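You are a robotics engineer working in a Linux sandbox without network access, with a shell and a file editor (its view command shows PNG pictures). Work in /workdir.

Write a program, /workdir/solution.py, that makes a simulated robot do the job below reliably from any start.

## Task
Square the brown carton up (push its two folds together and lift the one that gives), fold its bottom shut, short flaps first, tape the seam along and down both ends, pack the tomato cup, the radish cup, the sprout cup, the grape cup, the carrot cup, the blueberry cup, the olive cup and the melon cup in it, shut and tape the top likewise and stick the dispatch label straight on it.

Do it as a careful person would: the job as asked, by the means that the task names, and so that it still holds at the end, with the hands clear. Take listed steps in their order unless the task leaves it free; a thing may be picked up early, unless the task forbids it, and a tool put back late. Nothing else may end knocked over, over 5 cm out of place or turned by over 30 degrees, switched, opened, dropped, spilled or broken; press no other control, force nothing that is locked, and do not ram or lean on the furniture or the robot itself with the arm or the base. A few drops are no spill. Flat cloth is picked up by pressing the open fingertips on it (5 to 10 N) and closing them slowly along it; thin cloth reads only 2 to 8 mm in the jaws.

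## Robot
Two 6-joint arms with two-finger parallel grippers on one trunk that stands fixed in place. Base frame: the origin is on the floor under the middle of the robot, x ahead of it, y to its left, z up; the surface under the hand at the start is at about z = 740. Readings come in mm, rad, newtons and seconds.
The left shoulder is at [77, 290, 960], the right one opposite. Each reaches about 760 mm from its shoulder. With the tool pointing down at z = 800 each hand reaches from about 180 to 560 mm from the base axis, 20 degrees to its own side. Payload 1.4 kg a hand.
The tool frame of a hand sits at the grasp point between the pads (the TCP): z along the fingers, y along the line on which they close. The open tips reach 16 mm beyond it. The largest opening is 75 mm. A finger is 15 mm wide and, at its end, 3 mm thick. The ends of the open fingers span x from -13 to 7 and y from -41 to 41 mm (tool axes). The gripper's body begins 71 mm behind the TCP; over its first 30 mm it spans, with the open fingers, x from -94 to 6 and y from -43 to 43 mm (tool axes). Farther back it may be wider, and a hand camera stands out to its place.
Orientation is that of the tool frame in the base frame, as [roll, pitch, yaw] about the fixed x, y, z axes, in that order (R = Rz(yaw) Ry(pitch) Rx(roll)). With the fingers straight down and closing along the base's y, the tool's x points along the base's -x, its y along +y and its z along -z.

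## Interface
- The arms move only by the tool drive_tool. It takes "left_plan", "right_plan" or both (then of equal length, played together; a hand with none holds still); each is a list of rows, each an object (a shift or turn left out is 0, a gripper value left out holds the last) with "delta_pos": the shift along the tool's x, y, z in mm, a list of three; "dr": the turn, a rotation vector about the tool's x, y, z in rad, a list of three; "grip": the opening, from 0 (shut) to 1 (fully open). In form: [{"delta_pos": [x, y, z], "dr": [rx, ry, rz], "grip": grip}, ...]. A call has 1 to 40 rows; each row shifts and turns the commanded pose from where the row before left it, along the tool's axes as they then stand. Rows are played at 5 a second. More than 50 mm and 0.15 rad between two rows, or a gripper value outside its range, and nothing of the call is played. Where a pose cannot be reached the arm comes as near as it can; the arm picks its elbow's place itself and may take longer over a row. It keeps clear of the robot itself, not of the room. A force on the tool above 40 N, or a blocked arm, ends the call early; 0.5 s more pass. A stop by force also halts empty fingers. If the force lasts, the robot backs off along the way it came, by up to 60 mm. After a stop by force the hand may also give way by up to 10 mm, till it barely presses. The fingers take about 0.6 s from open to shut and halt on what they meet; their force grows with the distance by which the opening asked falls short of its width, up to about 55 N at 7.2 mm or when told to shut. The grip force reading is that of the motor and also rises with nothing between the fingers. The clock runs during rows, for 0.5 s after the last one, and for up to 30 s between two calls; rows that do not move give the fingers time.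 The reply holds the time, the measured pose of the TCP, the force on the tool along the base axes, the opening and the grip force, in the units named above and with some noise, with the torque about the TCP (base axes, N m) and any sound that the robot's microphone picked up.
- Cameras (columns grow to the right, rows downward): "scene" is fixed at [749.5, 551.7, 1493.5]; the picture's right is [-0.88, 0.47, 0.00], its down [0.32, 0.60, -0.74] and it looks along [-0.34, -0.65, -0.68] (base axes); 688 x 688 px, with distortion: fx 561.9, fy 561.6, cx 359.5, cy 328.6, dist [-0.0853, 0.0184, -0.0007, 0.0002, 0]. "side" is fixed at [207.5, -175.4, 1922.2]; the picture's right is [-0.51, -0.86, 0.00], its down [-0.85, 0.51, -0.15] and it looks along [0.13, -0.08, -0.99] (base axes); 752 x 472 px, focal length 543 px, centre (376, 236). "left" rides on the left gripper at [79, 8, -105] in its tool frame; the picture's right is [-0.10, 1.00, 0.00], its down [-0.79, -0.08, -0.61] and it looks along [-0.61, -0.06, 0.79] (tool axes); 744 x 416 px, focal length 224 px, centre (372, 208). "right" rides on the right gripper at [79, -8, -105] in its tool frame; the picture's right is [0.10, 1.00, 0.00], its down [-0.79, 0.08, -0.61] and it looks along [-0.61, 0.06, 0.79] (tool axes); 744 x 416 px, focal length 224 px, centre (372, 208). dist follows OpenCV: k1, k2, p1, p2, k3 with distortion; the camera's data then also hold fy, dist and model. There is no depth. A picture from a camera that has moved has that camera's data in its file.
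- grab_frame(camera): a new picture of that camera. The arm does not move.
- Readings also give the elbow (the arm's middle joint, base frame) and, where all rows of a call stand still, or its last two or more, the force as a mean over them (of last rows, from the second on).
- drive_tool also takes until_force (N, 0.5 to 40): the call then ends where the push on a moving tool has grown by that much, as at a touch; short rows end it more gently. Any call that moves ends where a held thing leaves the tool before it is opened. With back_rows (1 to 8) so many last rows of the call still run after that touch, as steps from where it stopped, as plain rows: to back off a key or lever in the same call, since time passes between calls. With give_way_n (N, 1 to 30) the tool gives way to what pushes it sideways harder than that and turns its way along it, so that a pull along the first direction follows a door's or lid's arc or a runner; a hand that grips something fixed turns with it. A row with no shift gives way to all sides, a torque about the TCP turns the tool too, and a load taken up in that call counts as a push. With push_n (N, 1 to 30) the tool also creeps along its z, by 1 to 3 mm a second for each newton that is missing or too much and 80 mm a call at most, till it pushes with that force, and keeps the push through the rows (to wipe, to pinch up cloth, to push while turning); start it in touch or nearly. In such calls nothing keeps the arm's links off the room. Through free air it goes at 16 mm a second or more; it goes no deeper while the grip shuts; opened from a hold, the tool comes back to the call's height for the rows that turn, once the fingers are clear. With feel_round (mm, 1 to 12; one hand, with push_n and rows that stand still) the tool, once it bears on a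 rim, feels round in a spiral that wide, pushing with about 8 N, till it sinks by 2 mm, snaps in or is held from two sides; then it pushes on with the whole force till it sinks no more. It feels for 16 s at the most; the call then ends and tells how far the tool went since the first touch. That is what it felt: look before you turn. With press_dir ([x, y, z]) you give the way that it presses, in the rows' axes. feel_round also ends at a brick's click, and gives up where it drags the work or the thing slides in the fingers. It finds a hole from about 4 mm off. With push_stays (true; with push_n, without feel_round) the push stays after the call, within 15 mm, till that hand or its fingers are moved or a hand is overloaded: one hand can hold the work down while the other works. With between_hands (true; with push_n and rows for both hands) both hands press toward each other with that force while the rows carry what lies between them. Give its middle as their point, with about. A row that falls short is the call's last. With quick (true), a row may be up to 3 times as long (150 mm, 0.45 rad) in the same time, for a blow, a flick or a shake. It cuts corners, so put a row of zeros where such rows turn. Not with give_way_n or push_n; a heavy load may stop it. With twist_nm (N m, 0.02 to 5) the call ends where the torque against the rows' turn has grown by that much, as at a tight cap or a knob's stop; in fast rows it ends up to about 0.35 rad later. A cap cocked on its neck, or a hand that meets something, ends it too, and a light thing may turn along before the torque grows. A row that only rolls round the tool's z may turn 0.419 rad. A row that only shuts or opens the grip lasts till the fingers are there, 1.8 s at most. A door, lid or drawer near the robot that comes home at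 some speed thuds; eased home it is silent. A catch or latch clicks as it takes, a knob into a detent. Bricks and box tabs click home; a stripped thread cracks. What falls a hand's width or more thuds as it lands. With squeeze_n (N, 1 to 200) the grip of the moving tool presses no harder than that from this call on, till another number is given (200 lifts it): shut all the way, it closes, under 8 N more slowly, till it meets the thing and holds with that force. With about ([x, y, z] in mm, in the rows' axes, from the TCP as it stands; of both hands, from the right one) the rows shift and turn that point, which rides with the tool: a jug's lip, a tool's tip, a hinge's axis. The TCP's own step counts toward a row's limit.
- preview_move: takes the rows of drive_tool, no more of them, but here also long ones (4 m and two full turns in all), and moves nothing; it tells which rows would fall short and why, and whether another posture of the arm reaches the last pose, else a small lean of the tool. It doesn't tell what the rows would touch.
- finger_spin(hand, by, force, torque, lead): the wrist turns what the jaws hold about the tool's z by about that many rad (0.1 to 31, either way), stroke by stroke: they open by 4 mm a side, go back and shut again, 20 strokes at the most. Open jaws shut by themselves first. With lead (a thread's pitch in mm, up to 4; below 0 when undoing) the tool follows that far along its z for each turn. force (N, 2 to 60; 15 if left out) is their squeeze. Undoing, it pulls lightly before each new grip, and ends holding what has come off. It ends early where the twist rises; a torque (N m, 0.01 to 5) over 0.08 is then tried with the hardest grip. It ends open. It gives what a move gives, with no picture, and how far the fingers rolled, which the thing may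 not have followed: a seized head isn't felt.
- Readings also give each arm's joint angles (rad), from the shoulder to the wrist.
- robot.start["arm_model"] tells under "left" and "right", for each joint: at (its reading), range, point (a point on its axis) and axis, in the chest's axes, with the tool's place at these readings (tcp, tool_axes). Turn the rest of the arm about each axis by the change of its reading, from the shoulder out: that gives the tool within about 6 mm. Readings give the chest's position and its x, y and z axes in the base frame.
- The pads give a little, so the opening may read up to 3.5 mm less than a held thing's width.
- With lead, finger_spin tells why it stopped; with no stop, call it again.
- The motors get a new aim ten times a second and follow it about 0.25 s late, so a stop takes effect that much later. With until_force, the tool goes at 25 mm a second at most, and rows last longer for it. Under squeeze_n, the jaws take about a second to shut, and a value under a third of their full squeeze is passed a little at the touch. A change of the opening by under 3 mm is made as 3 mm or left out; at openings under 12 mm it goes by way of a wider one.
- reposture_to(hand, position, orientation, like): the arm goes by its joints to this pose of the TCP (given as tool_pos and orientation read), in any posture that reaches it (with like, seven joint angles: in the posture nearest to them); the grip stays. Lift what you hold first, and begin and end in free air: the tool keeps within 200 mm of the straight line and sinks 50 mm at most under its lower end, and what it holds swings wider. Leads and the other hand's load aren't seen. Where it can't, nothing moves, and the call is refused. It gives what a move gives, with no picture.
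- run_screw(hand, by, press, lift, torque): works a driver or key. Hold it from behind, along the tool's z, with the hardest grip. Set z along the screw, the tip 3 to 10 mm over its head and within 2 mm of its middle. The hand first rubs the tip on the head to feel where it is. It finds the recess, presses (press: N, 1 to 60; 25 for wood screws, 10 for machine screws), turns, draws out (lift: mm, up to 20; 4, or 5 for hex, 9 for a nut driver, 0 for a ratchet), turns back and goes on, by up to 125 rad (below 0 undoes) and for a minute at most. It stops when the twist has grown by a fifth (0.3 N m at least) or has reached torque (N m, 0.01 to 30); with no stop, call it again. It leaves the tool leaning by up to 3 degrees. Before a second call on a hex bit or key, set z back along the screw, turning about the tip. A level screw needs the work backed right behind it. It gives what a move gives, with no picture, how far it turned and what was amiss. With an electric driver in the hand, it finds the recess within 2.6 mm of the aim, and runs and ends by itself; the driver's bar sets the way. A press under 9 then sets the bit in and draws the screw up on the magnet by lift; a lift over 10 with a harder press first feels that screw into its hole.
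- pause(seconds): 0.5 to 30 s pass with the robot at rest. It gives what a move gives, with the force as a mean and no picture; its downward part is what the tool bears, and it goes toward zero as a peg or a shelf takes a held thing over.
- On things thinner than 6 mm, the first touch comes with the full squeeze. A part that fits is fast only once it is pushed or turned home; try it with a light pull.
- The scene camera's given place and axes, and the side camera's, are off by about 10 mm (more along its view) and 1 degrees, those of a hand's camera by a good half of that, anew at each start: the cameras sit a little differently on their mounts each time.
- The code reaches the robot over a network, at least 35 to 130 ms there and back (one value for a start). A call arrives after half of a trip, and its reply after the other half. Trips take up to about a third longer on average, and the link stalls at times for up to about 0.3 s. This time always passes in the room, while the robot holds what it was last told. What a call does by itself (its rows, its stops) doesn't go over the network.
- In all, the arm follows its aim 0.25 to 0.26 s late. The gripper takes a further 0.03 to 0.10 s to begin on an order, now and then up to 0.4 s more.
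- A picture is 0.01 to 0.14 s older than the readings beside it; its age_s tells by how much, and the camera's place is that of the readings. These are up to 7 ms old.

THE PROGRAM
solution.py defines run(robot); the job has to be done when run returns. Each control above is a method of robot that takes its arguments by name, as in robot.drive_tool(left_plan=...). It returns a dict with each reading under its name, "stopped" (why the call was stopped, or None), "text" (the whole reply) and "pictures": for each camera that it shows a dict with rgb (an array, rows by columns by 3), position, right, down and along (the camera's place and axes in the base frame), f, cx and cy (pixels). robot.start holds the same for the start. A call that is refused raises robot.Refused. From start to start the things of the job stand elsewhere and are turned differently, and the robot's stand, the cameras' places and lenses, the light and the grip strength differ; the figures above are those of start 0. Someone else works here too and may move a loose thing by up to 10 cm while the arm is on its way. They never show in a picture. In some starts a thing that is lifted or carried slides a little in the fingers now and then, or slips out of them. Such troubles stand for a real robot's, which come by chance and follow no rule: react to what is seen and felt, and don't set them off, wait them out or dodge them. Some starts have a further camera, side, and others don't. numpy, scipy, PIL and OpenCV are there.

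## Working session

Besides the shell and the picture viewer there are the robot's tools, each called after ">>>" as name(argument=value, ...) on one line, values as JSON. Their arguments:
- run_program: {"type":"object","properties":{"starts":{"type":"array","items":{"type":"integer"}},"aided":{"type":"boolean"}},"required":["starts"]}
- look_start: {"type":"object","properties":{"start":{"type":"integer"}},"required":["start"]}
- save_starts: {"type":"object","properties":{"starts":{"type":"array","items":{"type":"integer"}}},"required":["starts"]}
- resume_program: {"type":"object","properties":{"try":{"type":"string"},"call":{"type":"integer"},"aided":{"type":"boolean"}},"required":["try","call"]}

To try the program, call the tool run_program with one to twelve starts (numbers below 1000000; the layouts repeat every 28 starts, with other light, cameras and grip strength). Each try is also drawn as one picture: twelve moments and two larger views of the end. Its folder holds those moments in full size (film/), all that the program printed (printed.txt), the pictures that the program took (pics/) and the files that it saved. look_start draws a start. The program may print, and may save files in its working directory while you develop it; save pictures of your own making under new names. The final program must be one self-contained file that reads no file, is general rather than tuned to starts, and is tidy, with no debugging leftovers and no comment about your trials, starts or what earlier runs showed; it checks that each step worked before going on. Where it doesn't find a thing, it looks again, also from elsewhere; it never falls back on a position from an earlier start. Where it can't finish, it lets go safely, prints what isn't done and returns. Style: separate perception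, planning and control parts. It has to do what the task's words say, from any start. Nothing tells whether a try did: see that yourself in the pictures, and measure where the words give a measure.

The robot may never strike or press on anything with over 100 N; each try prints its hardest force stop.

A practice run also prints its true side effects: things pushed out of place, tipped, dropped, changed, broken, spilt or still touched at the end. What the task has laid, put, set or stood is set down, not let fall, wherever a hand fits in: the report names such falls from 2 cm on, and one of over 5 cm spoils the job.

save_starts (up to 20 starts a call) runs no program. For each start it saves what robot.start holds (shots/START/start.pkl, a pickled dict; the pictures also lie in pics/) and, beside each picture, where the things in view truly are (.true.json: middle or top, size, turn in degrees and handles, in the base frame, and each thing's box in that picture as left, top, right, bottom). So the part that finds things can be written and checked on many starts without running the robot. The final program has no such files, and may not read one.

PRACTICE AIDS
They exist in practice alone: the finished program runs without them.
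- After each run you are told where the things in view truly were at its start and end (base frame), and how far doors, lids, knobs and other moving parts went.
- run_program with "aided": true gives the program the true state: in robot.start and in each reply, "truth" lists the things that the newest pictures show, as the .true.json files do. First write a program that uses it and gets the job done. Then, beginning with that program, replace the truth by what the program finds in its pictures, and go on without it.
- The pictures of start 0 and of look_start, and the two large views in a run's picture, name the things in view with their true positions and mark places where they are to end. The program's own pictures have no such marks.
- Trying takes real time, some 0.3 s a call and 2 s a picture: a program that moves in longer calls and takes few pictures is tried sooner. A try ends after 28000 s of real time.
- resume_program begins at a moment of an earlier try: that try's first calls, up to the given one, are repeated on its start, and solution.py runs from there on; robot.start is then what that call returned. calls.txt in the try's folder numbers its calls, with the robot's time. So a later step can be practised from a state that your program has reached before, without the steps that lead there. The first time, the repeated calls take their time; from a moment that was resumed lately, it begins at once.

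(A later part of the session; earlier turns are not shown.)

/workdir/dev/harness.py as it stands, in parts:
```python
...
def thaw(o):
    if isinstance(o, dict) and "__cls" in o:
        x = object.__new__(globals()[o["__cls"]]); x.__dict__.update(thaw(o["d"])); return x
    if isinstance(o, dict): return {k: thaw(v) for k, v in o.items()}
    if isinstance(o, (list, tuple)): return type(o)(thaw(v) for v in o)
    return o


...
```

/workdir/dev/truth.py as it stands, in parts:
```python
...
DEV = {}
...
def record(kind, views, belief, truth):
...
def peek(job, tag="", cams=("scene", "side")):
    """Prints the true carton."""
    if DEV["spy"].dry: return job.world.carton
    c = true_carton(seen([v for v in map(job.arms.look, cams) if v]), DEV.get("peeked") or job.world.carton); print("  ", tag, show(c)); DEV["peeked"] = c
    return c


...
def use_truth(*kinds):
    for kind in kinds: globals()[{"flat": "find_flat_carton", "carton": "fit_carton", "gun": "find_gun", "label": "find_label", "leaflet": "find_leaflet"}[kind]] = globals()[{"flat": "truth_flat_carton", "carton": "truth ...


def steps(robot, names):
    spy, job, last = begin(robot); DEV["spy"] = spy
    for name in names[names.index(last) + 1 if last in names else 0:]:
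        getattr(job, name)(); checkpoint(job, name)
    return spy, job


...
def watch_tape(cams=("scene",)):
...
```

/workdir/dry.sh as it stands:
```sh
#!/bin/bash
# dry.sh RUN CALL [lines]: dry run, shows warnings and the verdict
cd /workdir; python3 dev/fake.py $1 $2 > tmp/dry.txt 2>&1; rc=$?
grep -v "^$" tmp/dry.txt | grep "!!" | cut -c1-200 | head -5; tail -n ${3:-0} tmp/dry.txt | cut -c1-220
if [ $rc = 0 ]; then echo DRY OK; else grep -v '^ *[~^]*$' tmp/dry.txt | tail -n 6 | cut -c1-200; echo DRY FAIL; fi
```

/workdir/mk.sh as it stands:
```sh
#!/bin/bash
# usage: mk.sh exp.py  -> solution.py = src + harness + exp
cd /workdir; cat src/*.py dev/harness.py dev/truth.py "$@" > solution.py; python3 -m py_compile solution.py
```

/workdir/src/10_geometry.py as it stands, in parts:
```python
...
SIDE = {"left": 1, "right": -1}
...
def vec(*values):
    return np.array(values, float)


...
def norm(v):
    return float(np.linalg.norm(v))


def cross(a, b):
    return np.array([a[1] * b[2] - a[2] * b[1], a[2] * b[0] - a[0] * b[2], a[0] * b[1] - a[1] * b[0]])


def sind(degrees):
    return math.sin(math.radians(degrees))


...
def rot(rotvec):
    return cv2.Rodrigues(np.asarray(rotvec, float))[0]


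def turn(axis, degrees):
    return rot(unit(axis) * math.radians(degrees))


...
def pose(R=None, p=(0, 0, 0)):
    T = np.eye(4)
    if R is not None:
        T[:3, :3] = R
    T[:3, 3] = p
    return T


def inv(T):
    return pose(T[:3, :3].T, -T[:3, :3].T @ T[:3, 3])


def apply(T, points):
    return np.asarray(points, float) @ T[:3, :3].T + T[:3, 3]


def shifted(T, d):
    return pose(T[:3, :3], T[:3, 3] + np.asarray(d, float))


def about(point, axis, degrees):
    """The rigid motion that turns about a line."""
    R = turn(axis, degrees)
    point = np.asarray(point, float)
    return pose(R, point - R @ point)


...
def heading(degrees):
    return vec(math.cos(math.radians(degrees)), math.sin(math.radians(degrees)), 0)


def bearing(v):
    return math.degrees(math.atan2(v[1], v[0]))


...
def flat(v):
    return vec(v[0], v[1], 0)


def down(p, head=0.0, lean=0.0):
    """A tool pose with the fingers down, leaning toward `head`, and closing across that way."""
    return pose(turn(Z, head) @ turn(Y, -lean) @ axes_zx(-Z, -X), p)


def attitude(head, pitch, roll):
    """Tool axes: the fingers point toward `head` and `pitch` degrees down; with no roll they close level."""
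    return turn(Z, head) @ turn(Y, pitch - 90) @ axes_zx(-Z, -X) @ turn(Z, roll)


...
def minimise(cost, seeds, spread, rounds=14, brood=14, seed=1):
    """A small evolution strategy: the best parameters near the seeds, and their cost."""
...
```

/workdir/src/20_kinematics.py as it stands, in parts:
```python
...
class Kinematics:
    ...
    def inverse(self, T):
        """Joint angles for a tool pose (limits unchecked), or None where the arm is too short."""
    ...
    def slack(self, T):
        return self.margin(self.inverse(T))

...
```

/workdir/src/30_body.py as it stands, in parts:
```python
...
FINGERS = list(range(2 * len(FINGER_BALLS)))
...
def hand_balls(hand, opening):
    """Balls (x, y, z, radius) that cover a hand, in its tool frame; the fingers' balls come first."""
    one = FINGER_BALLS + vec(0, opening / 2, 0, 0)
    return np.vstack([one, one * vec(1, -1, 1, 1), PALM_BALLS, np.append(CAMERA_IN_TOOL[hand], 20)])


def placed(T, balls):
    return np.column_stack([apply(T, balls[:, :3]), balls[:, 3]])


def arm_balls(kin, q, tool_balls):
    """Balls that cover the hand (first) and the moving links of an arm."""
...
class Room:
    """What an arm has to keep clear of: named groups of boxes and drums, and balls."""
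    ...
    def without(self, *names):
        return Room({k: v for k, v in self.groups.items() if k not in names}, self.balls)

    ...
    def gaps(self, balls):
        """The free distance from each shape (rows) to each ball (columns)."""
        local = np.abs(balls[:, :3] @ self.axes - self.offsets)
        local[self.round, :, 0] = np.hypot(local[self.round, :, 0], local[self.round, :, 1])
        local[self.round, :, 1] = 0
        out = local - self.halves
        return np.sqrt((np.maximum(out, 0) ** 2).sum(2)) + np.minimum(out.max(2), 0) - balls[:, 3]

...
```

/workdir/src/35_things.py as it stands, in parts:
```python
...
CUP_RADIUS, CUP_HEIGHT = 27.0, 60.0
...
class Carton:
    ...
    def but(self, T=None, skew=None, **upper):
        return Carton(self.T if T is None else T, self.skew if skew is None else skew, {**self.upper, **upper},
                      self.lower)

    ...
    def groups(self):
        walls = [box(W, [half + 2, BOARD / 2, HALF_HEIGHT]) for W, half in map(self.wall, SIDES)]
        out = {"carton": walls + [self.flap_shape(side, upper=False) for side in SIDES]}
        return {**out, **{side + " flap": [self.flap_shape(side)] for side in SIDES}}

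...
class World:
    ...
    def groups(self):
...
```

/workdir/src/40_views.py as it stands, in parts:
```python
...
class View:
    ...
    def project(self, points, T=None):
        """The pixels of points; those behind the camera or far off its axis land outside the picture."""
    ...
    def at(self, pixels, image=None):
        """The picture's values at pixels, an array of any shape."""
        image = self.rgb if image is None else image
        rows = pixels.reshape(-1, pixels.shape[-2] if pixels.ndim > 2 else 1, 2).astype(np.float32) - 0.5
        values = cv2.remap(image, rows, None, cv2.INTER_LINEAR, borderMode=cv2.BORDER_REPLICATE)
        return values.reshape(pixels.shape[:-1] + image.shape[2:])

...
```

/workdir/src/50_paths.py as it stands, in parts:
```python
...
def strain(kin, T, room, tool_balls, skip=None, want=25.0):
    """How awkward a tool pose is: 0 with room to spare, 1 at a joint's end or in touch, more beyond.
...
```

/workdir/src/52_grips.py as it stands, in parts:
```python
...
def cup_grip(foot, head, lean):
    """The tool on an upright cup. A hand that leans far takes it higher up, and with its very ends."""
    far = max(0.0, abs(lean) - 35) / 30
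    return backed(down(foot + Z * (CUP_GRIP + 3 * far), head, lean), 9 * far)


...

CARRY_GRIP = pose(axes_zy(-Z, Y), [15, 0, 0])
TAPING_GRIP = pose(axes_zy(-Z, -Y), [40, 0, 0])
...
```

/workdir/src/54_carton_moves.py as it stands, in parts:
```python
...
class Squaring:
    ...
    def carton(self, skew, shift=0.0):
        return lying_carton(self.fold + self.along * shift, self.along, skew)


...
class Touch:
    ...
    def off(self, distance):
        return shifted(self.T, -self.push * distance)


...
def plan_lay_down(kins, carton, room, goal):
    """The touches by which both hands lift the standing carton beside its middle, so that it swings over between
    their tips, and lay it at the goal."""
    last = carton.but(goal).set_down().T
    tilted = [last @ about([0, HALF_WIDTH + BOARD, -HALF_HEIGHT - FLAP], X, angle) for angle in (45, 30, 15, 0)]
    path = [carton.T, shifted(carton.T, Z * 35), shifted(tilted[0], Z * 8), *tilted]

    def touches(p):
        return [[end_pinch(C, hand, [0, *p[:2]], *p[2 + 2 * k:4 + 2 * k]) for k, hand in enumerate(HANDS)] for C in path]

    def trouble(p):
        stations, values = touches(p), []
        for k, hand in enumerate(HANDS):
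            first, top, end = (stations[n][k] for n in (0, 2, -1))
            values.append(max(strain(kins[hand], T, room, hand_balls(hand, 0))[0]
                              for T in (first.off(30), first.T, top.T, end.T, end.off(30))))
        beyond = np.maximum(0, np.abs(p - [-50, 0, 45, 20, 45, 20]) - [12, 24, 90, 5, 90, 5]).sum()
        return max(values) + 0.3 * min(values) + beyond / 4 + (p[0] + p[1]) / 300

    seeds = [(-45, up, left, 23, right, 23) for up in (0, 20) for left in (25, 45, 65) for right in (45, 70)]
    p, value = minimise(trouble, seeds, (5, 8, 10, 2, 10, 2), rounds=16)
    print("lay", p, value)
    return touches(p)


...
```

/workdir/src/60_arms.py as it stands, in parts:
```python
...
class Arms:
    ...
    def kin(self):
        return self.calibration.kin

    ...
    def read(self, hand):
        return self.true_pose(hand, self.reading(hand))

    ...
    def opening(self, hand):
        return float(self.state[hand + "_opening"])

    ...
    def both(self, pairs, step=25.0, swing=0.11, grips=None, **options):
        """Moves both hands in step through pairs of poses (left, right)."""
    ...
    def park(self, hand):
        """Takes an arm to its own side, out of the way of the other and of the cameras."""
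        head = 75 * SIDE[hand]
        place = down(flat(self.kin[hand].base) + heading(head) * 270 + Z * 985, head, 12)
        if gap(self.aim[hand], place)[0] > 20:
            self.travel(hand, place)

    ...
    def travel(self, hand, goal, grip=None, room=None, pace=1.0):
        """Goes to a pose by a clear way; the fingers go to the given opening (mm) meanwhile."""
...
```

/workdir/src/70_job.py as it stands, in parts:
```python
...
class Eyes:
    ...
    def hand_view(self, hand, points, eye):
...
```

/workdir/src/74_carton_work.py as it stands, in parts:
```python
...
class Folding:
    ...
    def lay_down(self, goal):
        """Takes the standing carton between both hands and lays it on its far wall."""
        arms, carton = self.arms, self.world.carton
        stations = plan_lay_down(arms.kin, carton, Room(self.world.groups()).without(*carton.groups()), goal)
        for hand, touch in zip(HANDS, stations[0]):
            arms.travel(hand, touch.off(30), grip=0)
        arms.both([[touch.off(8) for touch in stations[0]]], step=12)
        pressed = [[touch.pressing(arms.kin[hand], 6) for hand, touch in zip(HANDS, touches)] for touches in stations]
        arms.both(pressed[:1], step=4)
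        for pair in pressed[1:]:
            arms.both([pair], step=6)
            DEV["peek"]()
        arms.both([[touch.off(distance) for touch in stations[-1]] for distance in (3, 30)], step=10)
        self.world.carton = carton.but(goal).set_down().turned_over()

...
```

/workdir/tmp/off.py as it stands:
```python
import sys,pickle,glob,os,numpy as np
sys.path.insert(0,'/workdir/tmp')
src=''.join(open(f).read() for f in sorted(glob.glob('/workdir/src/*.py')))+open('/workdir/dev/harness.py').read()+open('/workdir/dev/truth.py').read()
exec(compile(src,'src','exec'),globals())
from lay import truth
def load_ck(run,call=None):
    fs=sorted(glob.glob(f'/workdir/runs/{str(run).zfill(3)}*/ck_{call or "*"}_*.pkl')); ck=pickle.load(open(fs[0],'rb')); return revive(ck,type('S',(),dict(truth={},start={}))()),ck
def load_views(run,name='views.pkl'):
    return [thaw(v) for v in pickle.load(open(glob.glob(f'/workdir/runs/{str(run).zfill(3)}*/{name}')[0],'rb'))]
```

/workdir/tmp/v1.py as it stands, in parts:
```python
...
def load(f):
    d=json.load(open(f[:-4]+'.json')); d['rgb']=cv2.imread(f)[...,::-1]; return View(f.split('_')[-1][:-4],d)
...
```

>>> resume_program(try="079_start11", call=266, aided=true)

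```text
start 11: the program ran to its end; ended at 561 s after 31 calls; force stops 0; side effects: none; picture: runs/081_start11/film.png
truly, at the start (base frame, mm): brown carton middle [435.0, 65.0, 742.0], turned -90.0 degrees; tomato cup middle [408.0, 251.0, 770.0], turned 72.0 degrees; brown carton inside top [393.0, 65.0, 828.0], turned -90.0 degrees; radish cup middle [323.0, -532.0, 770.0], turned 174.0 degrees; sprout cup middle [404.0, 373.0, 770.0], turned 97.0 degrees; grape cup middle [504.0, 273.0, 770.0], turned 157.0 degrees; carrot cup middle [660.0, 352.0, 770.0], turned 110.0 degrees; blueberry cup middle [569.0, 384.0, 770.0], turned 164.0 degrees; olive cup middle [620.0, 210.0, 770.0], turned -94.0 degrees; melon cup middle [778.0, 278.0, 770.0], turned -145.0 degrees; dispatch label middle [510.0, -475.0, 815.0], turned -90.0 degrees; brown carton back bottom flap middle [344.0, -105.0, 752.0], turned to 0.0 degrees (shut 90.0, open 0.0); brown carton front bottom flap middle [344.0, 65.0, 742.0], turned to 0.0 degrees (shut 90.0, open 0.0); brown carton left bottom flap middle [348.0, 105.0, 749.0], turned to 0.0 degrees (shut 90.0, open 0.0); brown carton back wall middle [435.0, -105.0, 752.0], turned to 178.0 degrees (shut 90.0, open 0.0); brown carton left wall middle [435.0, 105.0, 749.0], turned to 2.0 degrees (shut 90.0, open 0.0)
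truly, at the end (base frame, mm): brown carton middle [441.0, -81.0, 915.0], turned -90.0 degrees; tomato cup middle [399.0, 275.0, 770.0], turned 77.0 degrees; radish cup middle [323.0, -532.0, 770.0], turned 174.0 degrees; sprout cup middle [404.0, 373.0, 770.0], turned 97.0 degrees; grape cup middle [497.0, 301.0, 770.0], turned 159.0 degrees; carrot cup middle [660.0, 352.0, 770.0], turned 110.0 degrees; blueberry cup middle [569.0, 384.0, 770.0], turned 164.0 degrees; olive cup middle [620.0, 210.0, 770.0], turned -94.0 degrees; melon cup middle [778.0, 278.0, 770.0], turned -145.0 degrees; dispatch label middle [510.0, -475.0, 815.0], turned -90.0 degrees; brown carton left wall middle [441.0, 49.0, 829.0], turned to 92.1 degrees (shut 90.0, open 0.0); brown carton right wall middle [440.0, -204.0, 828.0], turned to 92.1 degrees (shut 90.0, open 0.0); brown carton left bottom flap middle [481.0, 6.0, 827.0], turned to 95.5 degrees (shut 90.0, open 0.0); brown carton left top flap middle [354.0, 49.0, 828.0], turned to 0.9 degrees (shut 90.0, open 0.0); brown carton right top flap middle [353.0, -204.0, 829.0], turned to 0.0 degrees (shut 90.0, open 0.0); brown carton front bottom flap middle [489.0, -81.0, 872.0], turned to 90.3 degrees (shut 90.0, open 0.0)
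truly, parts that move: brown carton back bottom flap turns from 90 (shut) to 0 (open) degrees: 0 at the start, 0 to 90.3 on the way, 90.3 at the end; brown carton front bottom flap turns from 90 (shut) to 0 (open) degrees: 0 at the start, 0 to 90.3 on the way, 90.3 at the end; brown carton left bottom flap turns from 90 (shut) to 0 (open) degrees: 0 at the start, 0 to 97.2 on the way, 95.5 at the end; brown carton back wall turns from 90 (shut) to 0 (open) degrees: 178 at the start, 178 to 178 on the way, 178 at the end; brown carton left wall turns from 90 (shut) to 0 (open) degrees: 2 at the start, 2 to 92.1 on the way, 92.1 at the end; brown carton right wall turns from 90 (shut) to 0 (open) degrees: 92.1 at the start, 92.1 to 92.1 on the way, 92.1 at the end; brown carton right bottom flap turns from 90 (shut) to 0 (open) degrees: 93 at the start, 91.2 to 93 on the way, 91.2 at the end; brown carton left top flap turns from 90 (shut) to 0 (open) degrees: 1 at the start, 0.9 to 1 on the way, 0.9 at the end
   carton at [390. -73. 874.] yaw -87 pitch -0 roll -0 skew 92 up [97, 93, 90, 90] low [1, 0, 2, 0]
lay [-52.4  23.7  36.7  24.7  71.7  24.2] 0.5451070727262771
    at [385. -70. 890.] yaw -87 pitch -10 roll -1 skew 92 up [97, 93, 90, 90] low [1, 0, 2, 0]
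    at [350. -79. 900.] yaw -91 pitch -31 roll -0 skew 92 up [97, 93, 90, 90] low [1, 0, 2, 0]
    at [349. -79. 898.] yaw -91 pitch -30 roll 0 skew 92 up [97, 93, 90, 90] low [1, 0, 2, 0]
    at [389. -80. 891.] yaw -91 pitch -43 roll 0 skew 92 up [97, 93, 90, 90] low [1, 0, 2, 0]
    at [427. -78. 872.] yaw -90 pitch -63 roll -0 skew 92 up [96, 92, 90, 90] low [1, 0, 2, 0]
    at [439. -78. 830.] yaw -91 pitch -89 roll -0 skew 92 up [96, 91, 90, 90] low [1, 0, 2, 0]
== lay_down done: call 295, t 561
    at [441. -78. 828.] yaw -90 pitch -90 roll 0 skew 92 up [96, 91, 90, 90] low [1, 0, 2, 0]
```

```bash
cd /workdir && python - <<'E'
p='src/54_carton_moves.py'; s=open(p).read()
s=s.replace("(p[0] + p[1]) / 300","(p[0] + p[1]) / 130").replace('    print("lay", p, value)\n','').replace("p, value = minimise(trouble, seeds, (5, 8, 10, 2, 10, 2), rounds=16)\n    return touches(p)","return touches(minimise(trouble, seeds, (5, 8, 10, 2, 10, 2), rounds=16)[0])")
open(p,'w').write(s)
p='src/74_carton_work.py'; s=open(p).read()
s=s.replace('''        for pair in pressed[1:]:
            arms.both([pair], step=6)
            DEV["peek"]()
''','''        arms.both(pressed[1:], step=6)
''')
open(p,'w').write(s)
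E
cat > dev/x4.py <<'E'

def run(robot):
    use_truth("flat", "carton", "gun", "label", "leaflet"); watch_tape()
    spy, job = steps(robot, ["lay_down", "turn_up"])
    arms = job.arms
    job.world.carton = peek(job)
    arms.park("left")
    T = pose(attitude(50, 5, 0), [420, 20, 1130]); views = []
    for roll in (0, 90):
        arms.travel("right", T @ pose(turn(Z, roll)), grip=54)
        H = arms.read("right")
        for eye in ([-44, 0, 170], [-44, 0, 0] + H[:3, :3].T @ heading(140) * 200):
            v = job.eyes.hand_view("left", apply(H, [[-40, 0, -40]]), apply(H, eye)); v.hand = H; v.opening = arms.opening("right"); views.append(v)
        arms.park("left")
    record("hand", views, None, None)
E
./mk.sh dev/x4.py && ./dry.sh 81 295 8
```

```text
== turn_up done: call 309, t 595
DRY OK
```

>>> resume_program(try="081_start11", call=295, aided=true)

```text
start 11: the program ran to its end; ended at 647 s after 29 calls; force stops 0; side effects: none; picture: runs/082_start11/film.png
truly, at the start (base frame, mm): brown carton middle [435.0, 65.0, 742.0], turned -90.0 degrees; tomato cup middle [408.0, 251.0, 770.0], turned 72.0 degrees; brown carton inside top [393.0, 65.0, 828.0], turned -90.0 degrees; radish cup middle [323.0, -532.0, 770.0], turned 174.0 degrees; sprout cup middle [404.0, 373.0, 770.0], turned 97.0 degrees; grape cup middle [504.0, 273.0, 770.0], turned 157.0 degrees; carrot cup middle [660.0, 352.0, 770.0], turned 110.0 degrees; blueberry cup middle [569.0, 384.0, 770.0], turned 164.0 degrees; olive cup middle [620.0, 210.0, 770.0], turned -94.0 degrees; melon cup middle [778.0, 278.0, 770.0], turned -145.0 degrees; dispatch label middle [510.0, -475.0, 815.0], turned -90.0 degrees; brown carton back bottom flap middle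 [344.0, -105.0, 752.0], turned to 0.0 degrees (shut 90.0, open 0.0); brown carton front bottom flap middle [344.0, 65.0, 742.0], turned to 0.0 degrees (shut 90.0, open 0.0); brown carton left bottom flap middle [348.0, 105.0, 749.0], turned to 0.0 degrees (shut 90.0, open 0.0); brown carton back wall middle [435.0, -105.0, 752.0], turned to 178.0 degrees (shut 90.0, open 0.0); brown carton left wall middle [435.0, 105.0, 749.0], turned to 2.0 degrees (shut 90.0, open 0.0)
truly, at the end (base frame, mm): brown carton middle [471.0, -83.0, 790.0], turned -93.0 degrees; tomato cup middle [399.0, 275.0, 770.0], turned 77.0 degrees; brown carton inside top [384.0, -79.0, 748.0], turned -93.0 degrees; radish cup middle [323.0, -532.0, 770.0], turned 174.0 degrees; sprout cup middle [404.0, 373.0, 770.0], turned 97.0 degrees; grape cup middle [497.0, 301.0, 770.0], turned 159.0 degrees; carrot cup middle [660.0, 352.0, 770.0], turned 110.0 degrees; blueberry cup middle [569.0, 384.0, 770.0], turned 164.0 degrees; olive cup middle [620.0, 210.0, 770.0], turned -94.0 degrees; melon cup middle [778.0, 278.0, 770.0], turned -145.0 degrees; dispatch label middle [510.0, -475.0, 815.0], turned -90.0 degrees; brown carton left top flap middle [390.0, 50.0, 877.0], turned to 0.9 degrees (shut 90.0, open 0.0); brown carton front top flap middle [471.0, -83.0, 881.0], turned to 0.4 degrees (shut 90.0, open 0.0); brown carton back top flap middle [299.0, -69.0, 881.0], turned to 1.1 degrees (shut 90.0, open 0.0); brown carton right top flap middle [379.0, -202.0, 877.0], turned to 0.0 degrees (shut 90.0, open 0.0); brown carton left wall middle [390.0, 51.0, 790.0], turned to 92.1 degrees (shut 90.0, open 0.0)
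truly, parts that move: brown carton back bottom flap turns from 90 (shut) to 0 (open) degrees: 0 at the start, 0 to 90.3 on the way, 90.3 at the end; brown carton front bottom flap turns from 90 (shut) to 0 (open) degrees: 0 at the start, 0 to 90.3 on the way, 90.2 at the end; brown carton left bottom flap turns from 90 (shut) to 0 (open) degrees: 0 at the start, 0 to 97.2 on the way, 95.5 at the end; brown carton back wall turns from 90 (shut) to 0 (open) degrees: 178 at the start, 178 to 178 on the way, 178 at the end; brown carton left wall turns from 90 (shut) to 0 (open) degrees: 2 at the start, 2 to 92.1 on the way, 92.1 at the end; brown carton right wall turns from 90 (shut) to 0 (open) degrees: 92.1 at the start, 92.1 to 92.1 on the way, 92.1 at the end; brown carton right bottom flap turns from 90 (shut) to 0 (open) degrees: 93 at the start, 91.2 to 93 on the way, 91.2 at the end; brown carton left top flap turns from 90 (shut) to 0 (open) degrees: 1 at the start, 0.9 to 1 on the way, 0.9 at the end
   carton at [441. -78. 828.] yaw -90 pitch 90 roll 0 skew 88 up [1, 0, 0, 1] low [96, 91, 90, 90]
== turn_up done: call 309, t 600
    at [384. -76. 790.] yaw -93 pitch -0 roll 0 skew 88 up [1, 0, 1, 0] low [96, 91, 90, 90]
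```

```bash
cd /workdir && cat > tmp/g1.py <<'E'
exec(open('/workdir/tmp/off.py').read())
r=thaw(pickle.load(open(glob.glob('runs/082_start11/rec_hand*')[0],'rb'))); ims=[]
for v in r['views']:
    H=v.hand; e=apply(inv(H),v.eye); print(e,v.opening)
    c=v.project(apply(H,[-30,0,-45])).astype(int); S=3
    im=np.clip(255*(v.rgb/255.)**0.6,0,255).astype(np.uint8); im=cv2.resize(im,None,fx=S,fy=S,interpolation=cv2.INTER_CUBIC)
    for b in hand_balls('right',v.opening)[:26]:
        P=apply(H,b[:3]); p=v.project(P)*S; rr=b[3]*v.focal[0]/((P-v.eye)@v.T[:3,2])*S
        cv2.circle(im,tuple(p.astype(int)),int(rr),(0,255,0),1)
    im=cv2.copyMakeBorder(im,400,400,400,400,0); ims.append(im[c[1]*S+400-250:c[1]*S+400+250,c[0]*S+400-300:c[0]*S+400+300])
cv2.imwrite('tmp/m.png',np.vstack([np.hstack(ims[:2]),np.hstack(ims[2:])])[...,::-1])
E
python tmp/g1.py
```

```text
[-126.1    8.9  140.4] 53.6
[-44.6 210.5  -2.8] 53.6
[-36.3   1.5 170.4] 53.6
[170.8  10.8  15. ] 53.6
```

View /workdir/tmp/m.png

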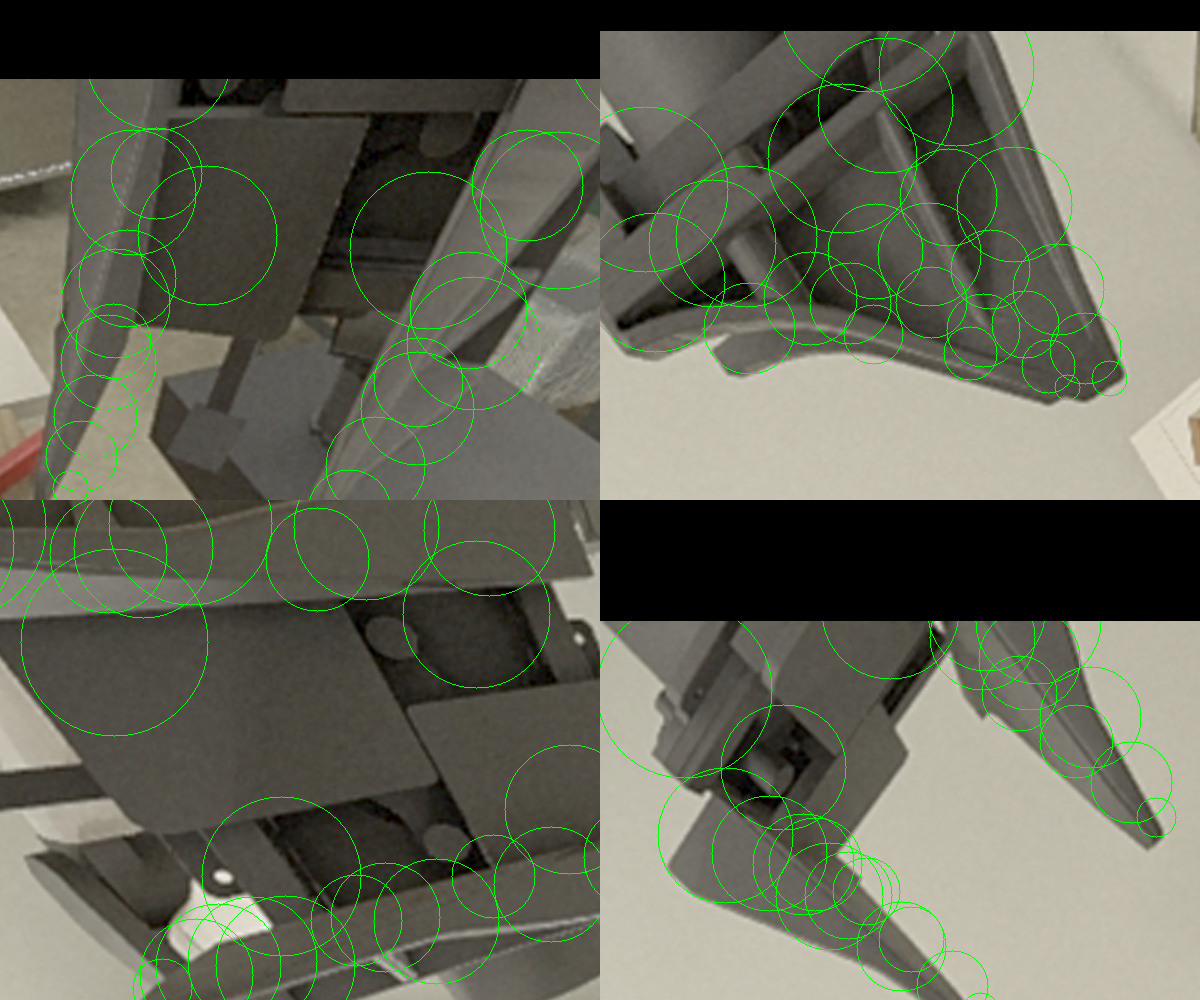

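```bash
cd /workdir && cat > tmp/g1.py <<'E'
exec(open('/workdir/tmp/off.py').read())
r=thaw(pickle.load(open(glob.glob('runs/082_start11/rec_hand*')[0],'rb'))); ims=[]
def rect(v,f,lo,hi):
    a,b=np.meshgrid(np.arange(lo[0],hi[0],0.33),np.arange(lo[1],hi[1],0.33))
    im=np.clip(255*(v.at(v.project(apply(v.hand,f(a,b))))/255.)**0.6,0,255).astype(np.uint8).copy()
    for x in range(-200,200,20):
        X_=int((x-lo[0])/.33); Y_=int((x-lo[1])/.33)
        for y in range(-200,200,20): cv2.circle(im,(X_,int((y-lo[1])/.33)),1,(0,255,0),-1)
        cv2.putText(im,str(x),(X_-10,12),0,.35,(255,255,0)); cv2.putText(im,str(x),(0,Y_+4),0,.35,(255,255,0))
    return im
V=r['views']
ims=[rect(V[1],lambda a,b:np.stack([a,0*a+36,b],-1),(-110,-110),(30,30)),
     rect(V[3],lambda a,b:np.stack([0*a+0,a,b],-1),(-70,-110),(70,30)),
     rect(V[2],lambda a,b:np.stack([a,b,0*a-62],-1),(-110,-70),(30,70))]
cv2.imwrite('tmp/m.png',np.hstack(ims)[...,::-1])
E
python tmp/g1.py
```

```text
(no output)
```

View /workdir/tmp/m.png

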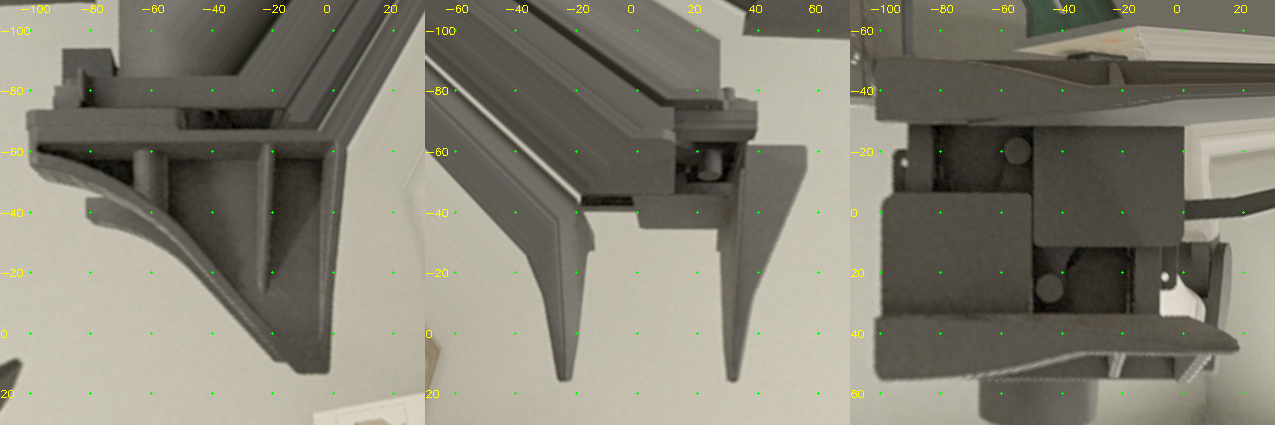

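```bash
cd /workdir && python - <<'E'
p='src/30_body.py'; s=open(p).read()
s=s.replace('''def placed(T, balls):''','''def close_hand(hand, opening):
    """Like hand_balls, for tight places: the fingers as points on their edges."""
    edges = [np.linspace([x0, y0, 16, 0], [x1, y1, -57, 0], 11) for x0, x1 in ((-12, -96), (-5, -45), (2, 5))
             for y0, y1 in ((0, 0), (3.5, 27))]
    one = np.vstack(edges) + vec(0, opening / 2, 0, 0)
    return np.vstack([one, one * vec(1, -1, 1, 1), hand_balls(hand, opening)[len(FINGERS):]])


def placed(T, balls):''')
open(p,'w').write(s)
p='src/52_grips.py'; s=open(p).read()
s=s.replace('''CARRY_GRIP = ''','''SLOTS = [(x, y) for x in (-91, 91, 30, -30) for y in (49, -31)]
FLOOR = -42.0
RELEASE = 61.0


def plan_packing(kin, hand, room, carton, slot, lean):
    """How a hand that holds a cup at this lean stands it in a slot: (strain, the tool's pose, the cup's axis).
    The cup goes down a little aslant, which keeps the hand off the flaps."""
    foot, fingers = apply(carton.T, [*slot, FLOOR]), close_hand(hand, RELEASE)
    rims = np.array([[*(heading(way) * CUP_RADIUS + Z * height), 0] for way in range(0, 360, 30) for height in (9, CUP_HEIGHT)])

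    def cup_pose(p):
        tilt = carton.T[:3, :3] @ vec(p[1], p[2], 0)
        return pose(rot(np.radians(tilt)), foot + carton.T[:3, :3] @ vec(p[3], p[4], CUP_RADIUS * sind(norm(tilt))))

    def tool(p):
        return cup_pose(p) @ cup_grip(np.zeros(3), p[0], lean)

    def trouble(p):
        value = max(strain(kin, tool(p), room, fingers, want=9)[0], 1 - kin.slack(shifted(tool(p), Z * 200)) / 0.35,
                    1 - room.without("table").gaps(placed(cup_pose(p), rims)).min() / 4)
        return value + norm(p[1:3]) / 80 + norm(p[3:]) / 40 + max(0, norm(p[1:3]) - 18, np.abs(p[3:]).max() - 4) / 3

    own = bearing(carton.T[:3, 0] * SIDE[hand])
    seeds = [(own + aside, slot[1] / 5, tilt * np.sign(-slot[0]), 0, 0) for aside in (-20, 0, 20) for tilt in (0, 10)]
    p, value = minimise(trouble, seeds, (8, 3, 4, 1.5, 1.5), rounds=12)
    DEV["p"] = p
    return value, tool(p), cup_pose(p)[:3, 2]


CARRY_GRIP = ''')
open(p,'w').write(s)
E
cat > tmp/p2.py <<'E'
exec(open('/workdir/tmp/off.py').read())
job,ck=load_ck(82,309); c=job.world.carton; kins=job.arms.kin; w=job.world
site=[float(a) for a in sys.argv[1:4]]
c=c.but(pose(turn(Z,site[2]),[site[0],site[1],790]),skew=90); w.carton=c; w.cups={}
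t=time.time()
for k,slot in enumerate(SLOTS):
    hand='right' if k==1 else 'left'
    room=Room(w.groups()); s=''
    for lean in ((-35,-25,-15,0,10) if (slot[0]<0)==(hand=='left') else (0,20,30,42,52)):
        v,T,ax=plan_packing(kins[hand],hand,room,c,slot,lean)
        s+=' | %d: %.2f'%(lean,v)
        if v<0.8: s+=' %s'%(DEV['p'][1:3].round().astype(int))
    print(slot,s)
    w.cups[str(k)]=apply(c.T,[*slot,FLOOR])
print(time.time()-t)
E
python tmp/p2.py 380 30 -90
```

```text
(-91, 49)  | -35: 0.37 [10 -3] | -25: 0.29 [7 3] | -15: 0.33 [11  8] | 0: 1.24 | 10: 1.44
(-91, -31)  | 0: 26.72 | 20: 0.96 | 30: 0.54 [-8 11] | 42: 0.33 [-6  7] | 52: 0.28 [-6  3]
(91, 49)  | 0: 2.30 | 20: 1.34 | 30: 1.30 | 42: 0.21 [ 14 -10] | 52: 0.15 [12 -1]
(91, -31)  | 0: 2.29 | 20: 0.59 [ -6 -17] | 30: 0.43 [ -6 -12] | 42: 0.41 [-4 -3] | 52: 0.43 [-5 -8]
(30, 49)  | 0: 0.50 [ 14 -11] | 20: 0.22 [16 -4] | 30: 0.19 [15  0] | 42: 0.24 [14  7] | 52: 1.80
(30, -31)  | 0: 0.66 [ -5 -17] | 20: 0.46 [-6 -8] | 30: 0.50 [-7 -5] | 42: 0.56 [-7  3] | 52: 1.23
(-30, 49)  | -35: 3.77 | -25: 1.43 | -15: 1.33 | 0: 1.25 | 10: 1.33
(-30, -31)  | -35: 3.43 | -25: 1.36 | -15: 1.17 | 0: 1.13 | 10: 1.18
5.5431952476501465
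```

```bash
cd /workdir && sed -i 's/for x in (-91, 91, 30, -30) for y/for x in (-91, 91, -30, 30) for y/' src/52_grips.py && python tmp/p2.py 380 30 -90; python tmp/p2.py 385 -20 -90;  python tmp/p2.py 380 -60 -95
```

```text
(-91, 49)  | -35: 0.37 [10 -3] | -25: 0.29 [7 3] | -15: 0.33 [11  8] | 0: 1.24 | 10: 1.44
(-91, -31)  | 0: 26.72 | 20: 0.96 | 30: 0.54 [-8 11] | 42: 0.33 [-6  7] | 52: 0.28 [-6  3]
(91, 49)  | 0: 2.30 | 20: 1.34 | 30: 1.30 | 42: 0.21 [ 14 -10] | 52: 0.15 [12 -1]
(91, -31)  | 0: 2.29 | 20: 0.59 [ -6 -17] | 30: 0.43 [ -6 -12] | 42: 0.41 [-4 -3] | 52: 0.43 [-5 -8]
(-30, 49)  | -35: 3.63 | -25: 0.80 | -15: 0.62 [9 2] | 0: 0.42 [17  6] | 10: 0.42 [16  8]
(-30, -31)  | -35: 3.43 | -25: 1.36 | -15: 1.17 | 0: 1.07 | 10: 0.91
(30, 49)  | 0: 0.81 | 20: 0.22 [16 -4] | 30: 0.19 [15  0] | 42: 0.23 [15  6] | 52: 1.80
(30, -31)  | 0: 1.13 | 20: 0.50 [-6 -4] | 30: 0.52 [-7 -3] | 42: 0.56 [-7  3] | 52: 1.23
5.4898176193237305
(-91, 49)  | -35: 0.65 [ 8 -3] | -25: 0.55 [7 2] | -15: 0.61 [10  7] | 0: 1.24 | 10: 1.44
(-91, -31)  | 0: 26.72 | 20: 0.96 | 30: 0.54 [-8 11] | 42: 0.33 [-6  7] | 52: 0.28 [-6  3]
(91, 49)  | 0: 26.72 | 20: 1.34 | 30: 1.30 | 42: 0.21 [ 14 -10] | 52: 0.15 [12 -2]
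(91, -31)  | 0: 26.72 | 20: 0.59 [ -6 -17] | 30: 0.43 [ -6 -12] | 42: 0.41 [-4 -3] | 52: 0.39 [-4 -7]
(-30, 49)  | -35: 1.35 | -25: 0.93 | -15: 0.77 [10  0] | 0: 0.64 [17  3] | 10: 0.66 [17  6]
(-30, -31)  | -35: 3.86 | -25: 2.75 | -15: 1.38 | 0: 1.30 | 10: 1.34
(30, 49)  | 0: 0.84 | 20: 0.22 [16 -4] | 30: 0.19 [15  0] | 42: 0.23 [15  6] | 52: 1.80
(30, -31)  | 0: 1.34 | 20: 0.50 [-6 -4] | 30: 0.52 [-7 -3] | 42: 0.56 [-7  3] | 52: 1.23
5.334058523178101
(-91, 49)  | -35: 0.72 [ 5 -2] | -25: 0.64 [5 2] | -15: 0.80 [12  7] | 0: 1.29 | 10: 1.44
(-91, -31)  | 0: 2.33 | 20: 0.96 | 30: 0.50 [-7 12] | 42: 0.33 [-5  6] | 52: 0.28 [-6  3]
(91, 49)  | 0: 26.72 | 20: 1.38 | 30: 0.69 [ 13 -12] | 42: 0.21 [ 14 -10] | 52: 0.15 [12 -1]
(91, -31)  | 0: 26.72 | 20: 1.30 | 30: 0.43 [ -6 -12] | 42: 0.41 [-4 -3] | 52: 0.39 [-4 -7]
(-30, 49)  | -35: 26.73 | -25: 26.73 | -15: 26.73 | 0: 0.54 [17 -2] | 10: 0.96
(-30, -31)  | -35: 4.51 | -25: 3.12 | -15: 2.79 | 0: 1.85 | 10: 1.47
(30, 49)  | 0: 26.72 | 20: 0.21 [16 -6] | 30: 0.19 [15  0] | 42: 0.23 [15  6] | 52: 1.80
(30, -31)  | 0: 26.72 | 20: 0.66 [-5 -3] | 30: 0.52 [-7 -3] | 42: 0.56 [-7  3] | 52: 1.21
4.965059041976929
```

```bash
cd /workdir && cat > tmp/p3.py <<'E'
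exec(open('/workdir/tmp/off.py').read())
job,ck=load_ck(82,309); c=job.world.carton; kins=job.arms.kin; w=job.world
c=c.but(pose(turn(Z,-90),[375,20,790]),skew=90); w.carton=c
w.cups={str(k):apply(c.T,[*s,FLOOR]) for k,s in enumerate(SLOTS[:5])}
room=Room(w.groups()); kin=kins['left']
for slot in ((-30,-31),(-22,-31),(-22,-27)):
  for lean in (-10,0,10):
    v,T,ax=plan_packing(kin,'left',room,c,slot,lean)
    b=arm_balls(kin,kin.inverse(T),close_hand('left',RELEASE)); g=room.gaps(b)
    print(slot,lean,round(v,2),DEV['p'].round(),'slack %.2f %.2f'%(kin.slack(T),kin.slack(shifted(T,Z*200))),[(room.names[s],int(g[s].argmin()),round(float(g[s].min()),1)) for s in np.argsort(g.min(1))[:4]])
E
python tmp/p3.py
```

```text
(-30, -31) -10 1.15 [-90.   1.  -2.  -1.   0.] slack 0.71 -0.02 [('carton', 85, -0.8), ('near flap', 130, -0.8), ('left flap', 143, 7.8), ('4', 59, 10.4)]
(-30, -31) 0 1.13 [-96.  -4.   1.   0.   0.] slack 0.73 -0.01 [('near flap', 109, -0.7), ('left flap', 143, -0.5), ('carton', 84, 2.2), ('4', 59, 4.4)]
(-30, -31) 10 0.88 [-63.  -2.   7.   1.   3.] slack 0.85 0.11 [('near flap', 131, 2.6), ('4', 14, 3.3), ('left flap', 143, 3.6), ('carton', 129, 7.8)]
(-22, -31) -10 1.17 [-91.   3.  -2.  -0.  -0.] slack 0.72 -0.01 [('carton', 84, -1.0), ('near flap', 137, 0.9), ('4', 59, 12.8), ('right flap', 144, 13.5)]
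(-22, -31) 0 0.98 [-89.  -2.  -0.  -1.   1.] slack 0.78 0.04 [('left flap', 143, 0.8), ('near flap', 131, 1.5), ('4', 59, 5.4), ('carton', 129, 6.1)]
(-22, -31) 10 0.76 [-62.  -4.   4.  -1.   0.] slack 0.86 0.12 [('left flap', 143, 3.2), ('4', 37, 3.3), ('near flap', 131, 4.1), ('carton', 129, 9.1)]
(-22, -27) -10 1.19 [-105.   -5.   -6.   -0.   -1.] slack 0.72 -0.02 [('near flap', 109, -0.6), ('carton', 83, 0.0), ('4', 59, 3.8), ('left flap', 143, 8.6)]
(-22, -27) 0 1.1 [-102.   -4.    0.    1.   -0.] slack 0.73 -0.01 [('near flap', 109, -0.4), ('carton', 84, -0.3), ('4', 59, 4.5), ('left flap', 143, 7.5)]
(-22, -27) 10 0.72 [-62.  -2.   5.  -1.  -1.] slack 0.88 0.14 [('near flap', 131, 3.6), ('4', 36, 3.7), ('left flap', 143, 4.8), ('carton', 129, 8.7)]
```

```bash
cd /workdir && python - <<'E'
p='src/52_grips.py'; s=open(p).read()
a=s.index("SLOTS = "); b=s.index("CARRY_GRIP = ")
s=s[:a]+'''SLOTS = [(x, y) for x in (-92, 92, -27, 32) for y in (49, -31)]
FLOOR = -42.0
RELEASE = 61.0


def plan_packing(kin, hand, room, carton, slot, lean):
    """How a hand that holds a cup at this lean stands it in a slot: the strain, and the tool's poses from above the
    flaps down. The cup goes in a little aslant, which keeps the hand off the flaps."""
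    foot, fingers, things = apply(carton.T, [*slot, FLOOR]), close_hand(hand, RELEASE), room.without("table")
    rims = np.array([[*(heading(way) * CUP_RADIUS + Z * height), 0] for way in range(0, 360, 30) for height in (9, CUP_HEIGHT)])
    inward, outward = flat(carton.T[:3, 3] - foot), about(np.zeros(3), cross(foot - kin.base, Z), 12)

    def cup_pose(p):
        tilt = carton.T[:3, :3] @ vec(p[1], p[2], 0)
        return pose(rot(np.radians(tilt)), foot + carton.T[:3, :3] @ vec(p[3], p[4], CUP_RADIUS * sind(norm(tilt))))

    def way_in(p):
        C, grip = cup_pose(p), cup_grip(np.zeros(3), p[0], lean)
        entry = pose(outward[:3, :3] @ C[:3, :3], C[:3, 3] + Z * 190 + 0.35 * inward)
        return [entry @ grip, shifted(C, Z * 90 + 0.08 * inward) @ grip, C @ pose(None, Z * 36) @ grip, C @ grip]

    def trouble(p):
        poses = way_in(p)
        value = max(strain(kin, poses[-1], room, fingers, want=9)[0], *[1 - kin.slack(T) / 0.25 for T in poses[:2]],
                    1 - things.gaps(placed(cup_pose(p), rims)).min() / 4)
        return value + norm(p[1:3]) / 80 + norm(p[3:]) / 40 + max(0, norm(p[1:3]) - 18, np.abs(p[3:]).max() - 4) / 3

    own = bearing(carton.T[:3, 0] * SIDE[hand])
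    seeds = [(own + aside, slot[1] / 4.5, tilt * np.sign(-slot[0]), 0, 0) for aside in (-20, 0, 20) for tilt in (0, 6, 12)]
    p, value = minimise(trouble, seeds, (6, 2.5, 3, 1.2, 1.2), rounds=20)
    DEV["p"] = p
    return value, way_in(p)


'''+s[b:]
open(p,'w').write(s)
E
sed -i 's/v,T,ax=/v,T=/' tmp/p2.py; python tmp/p2.py 375 20 -90; python tmp/p2.py 375 -25 -90
```

```text
(-92, 49)  | -35: 0.16 [13  0] | -25: 0.16 [11  6] | -15: 0.34 [13 10] | 0: 1.35 | 10: 1.26
(-92, -31)  | 0: 2.24 | 20: 0.71 [-6 17] | 30: 0.42 [-6 13] | 42: 0.34 [-5  9] | 52: 0.29 [-7  6]
(92, 49)  | 0: 2.27 | 20: 1.31 | 30: 1.26 | 42: 0.20 [14 -7] | 52: 0.15 [11 -2]
(92, -31)  | 0: 2.26 | 20: 0.63 [ -5 -17] | 30: 0.38 [ -6 -14] | 42: 0.40 [-6 -3] | 52: 0.32 [-4 -9]
(-27, 49)  | -35: 3.60 | -25: 0.77 [ 8 -8] | -15: 0.32 [14 -2] | 0: 0.20 [14  7] | 10: 0.26 [17  7]
(-27, -31)  | -35: 3.33 | -25: 0.88 | -15: 0.71 [-2 -7] | 0: 0.51 [-6  4] | 10: 0.54 [-6 14]
(32, 49)  | 0: 0.74 [15 -7] | 20: 0.24 [16 -6] | 30: 0.19 [15  0] | 42: 0.21 [15  6] | 52: 0.79 [15 11]
(32, -31)  | 0: 0.73 [-6 -4] | 20: 0.52 [-7 -2] | 30: 0.54 [-5 -1] | 42: 0.57 [-6  4] | 52: 0.93
8.776841878890991
(-92, 49)  | -35: 0.27 [11 -1] | -25: 0.15 [10  5] | -15: 0.34 [13 10] | 0: 1.35 | 10: 1.26
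(-92, -31)  | 0: 2.24 | 20: 0.72 [-6 17] | 30: 0.44 [-5 13] | 42: 0.34 [-5  9] | 52: 0.29 [-7  6]
(92, 49)  | 0: 2.27 | 20: 1.31 | 30: 0.79 [ 14 -11] | 42: 0.20 [14 -7] | 52: 0.15 [11 -2]
(92, -31)  | 0: 2.26 | 20: 0.63 [ -5 -17] | 30: 0.38 [ -6 -14] | 42: 0.39 [-6 -3] | 52: 0.38 [-4 -3]
(-27, 49)  | -35: 3.55 | -25: 0.80 | -15: 0.35 [13 -1] | 0: 0.20 [14  7] | 10: 0.26 [17  7]
(-27, -31)  | -35: 1.79 | -25: 1.24 | -15: 0.70 [-2 -8] | 0: 0.51 [-4  4] | 10: 0.55 [-6 11]
(32, 49)  | 0: 0.74 [15 -7] | 20: 0.24 [16 -6] | 30: 0.19 [15  0] | 42: 0.21 [15  6] | 52: 1.91
(32, -31)  | 0: 0.73 [-6 -4] | 20: 0.52 [-7 -2] | 30: 0.54 [-5 -1] | 42: 0.57 [-6  4] | 52: 0.93
8.85480523109436
```

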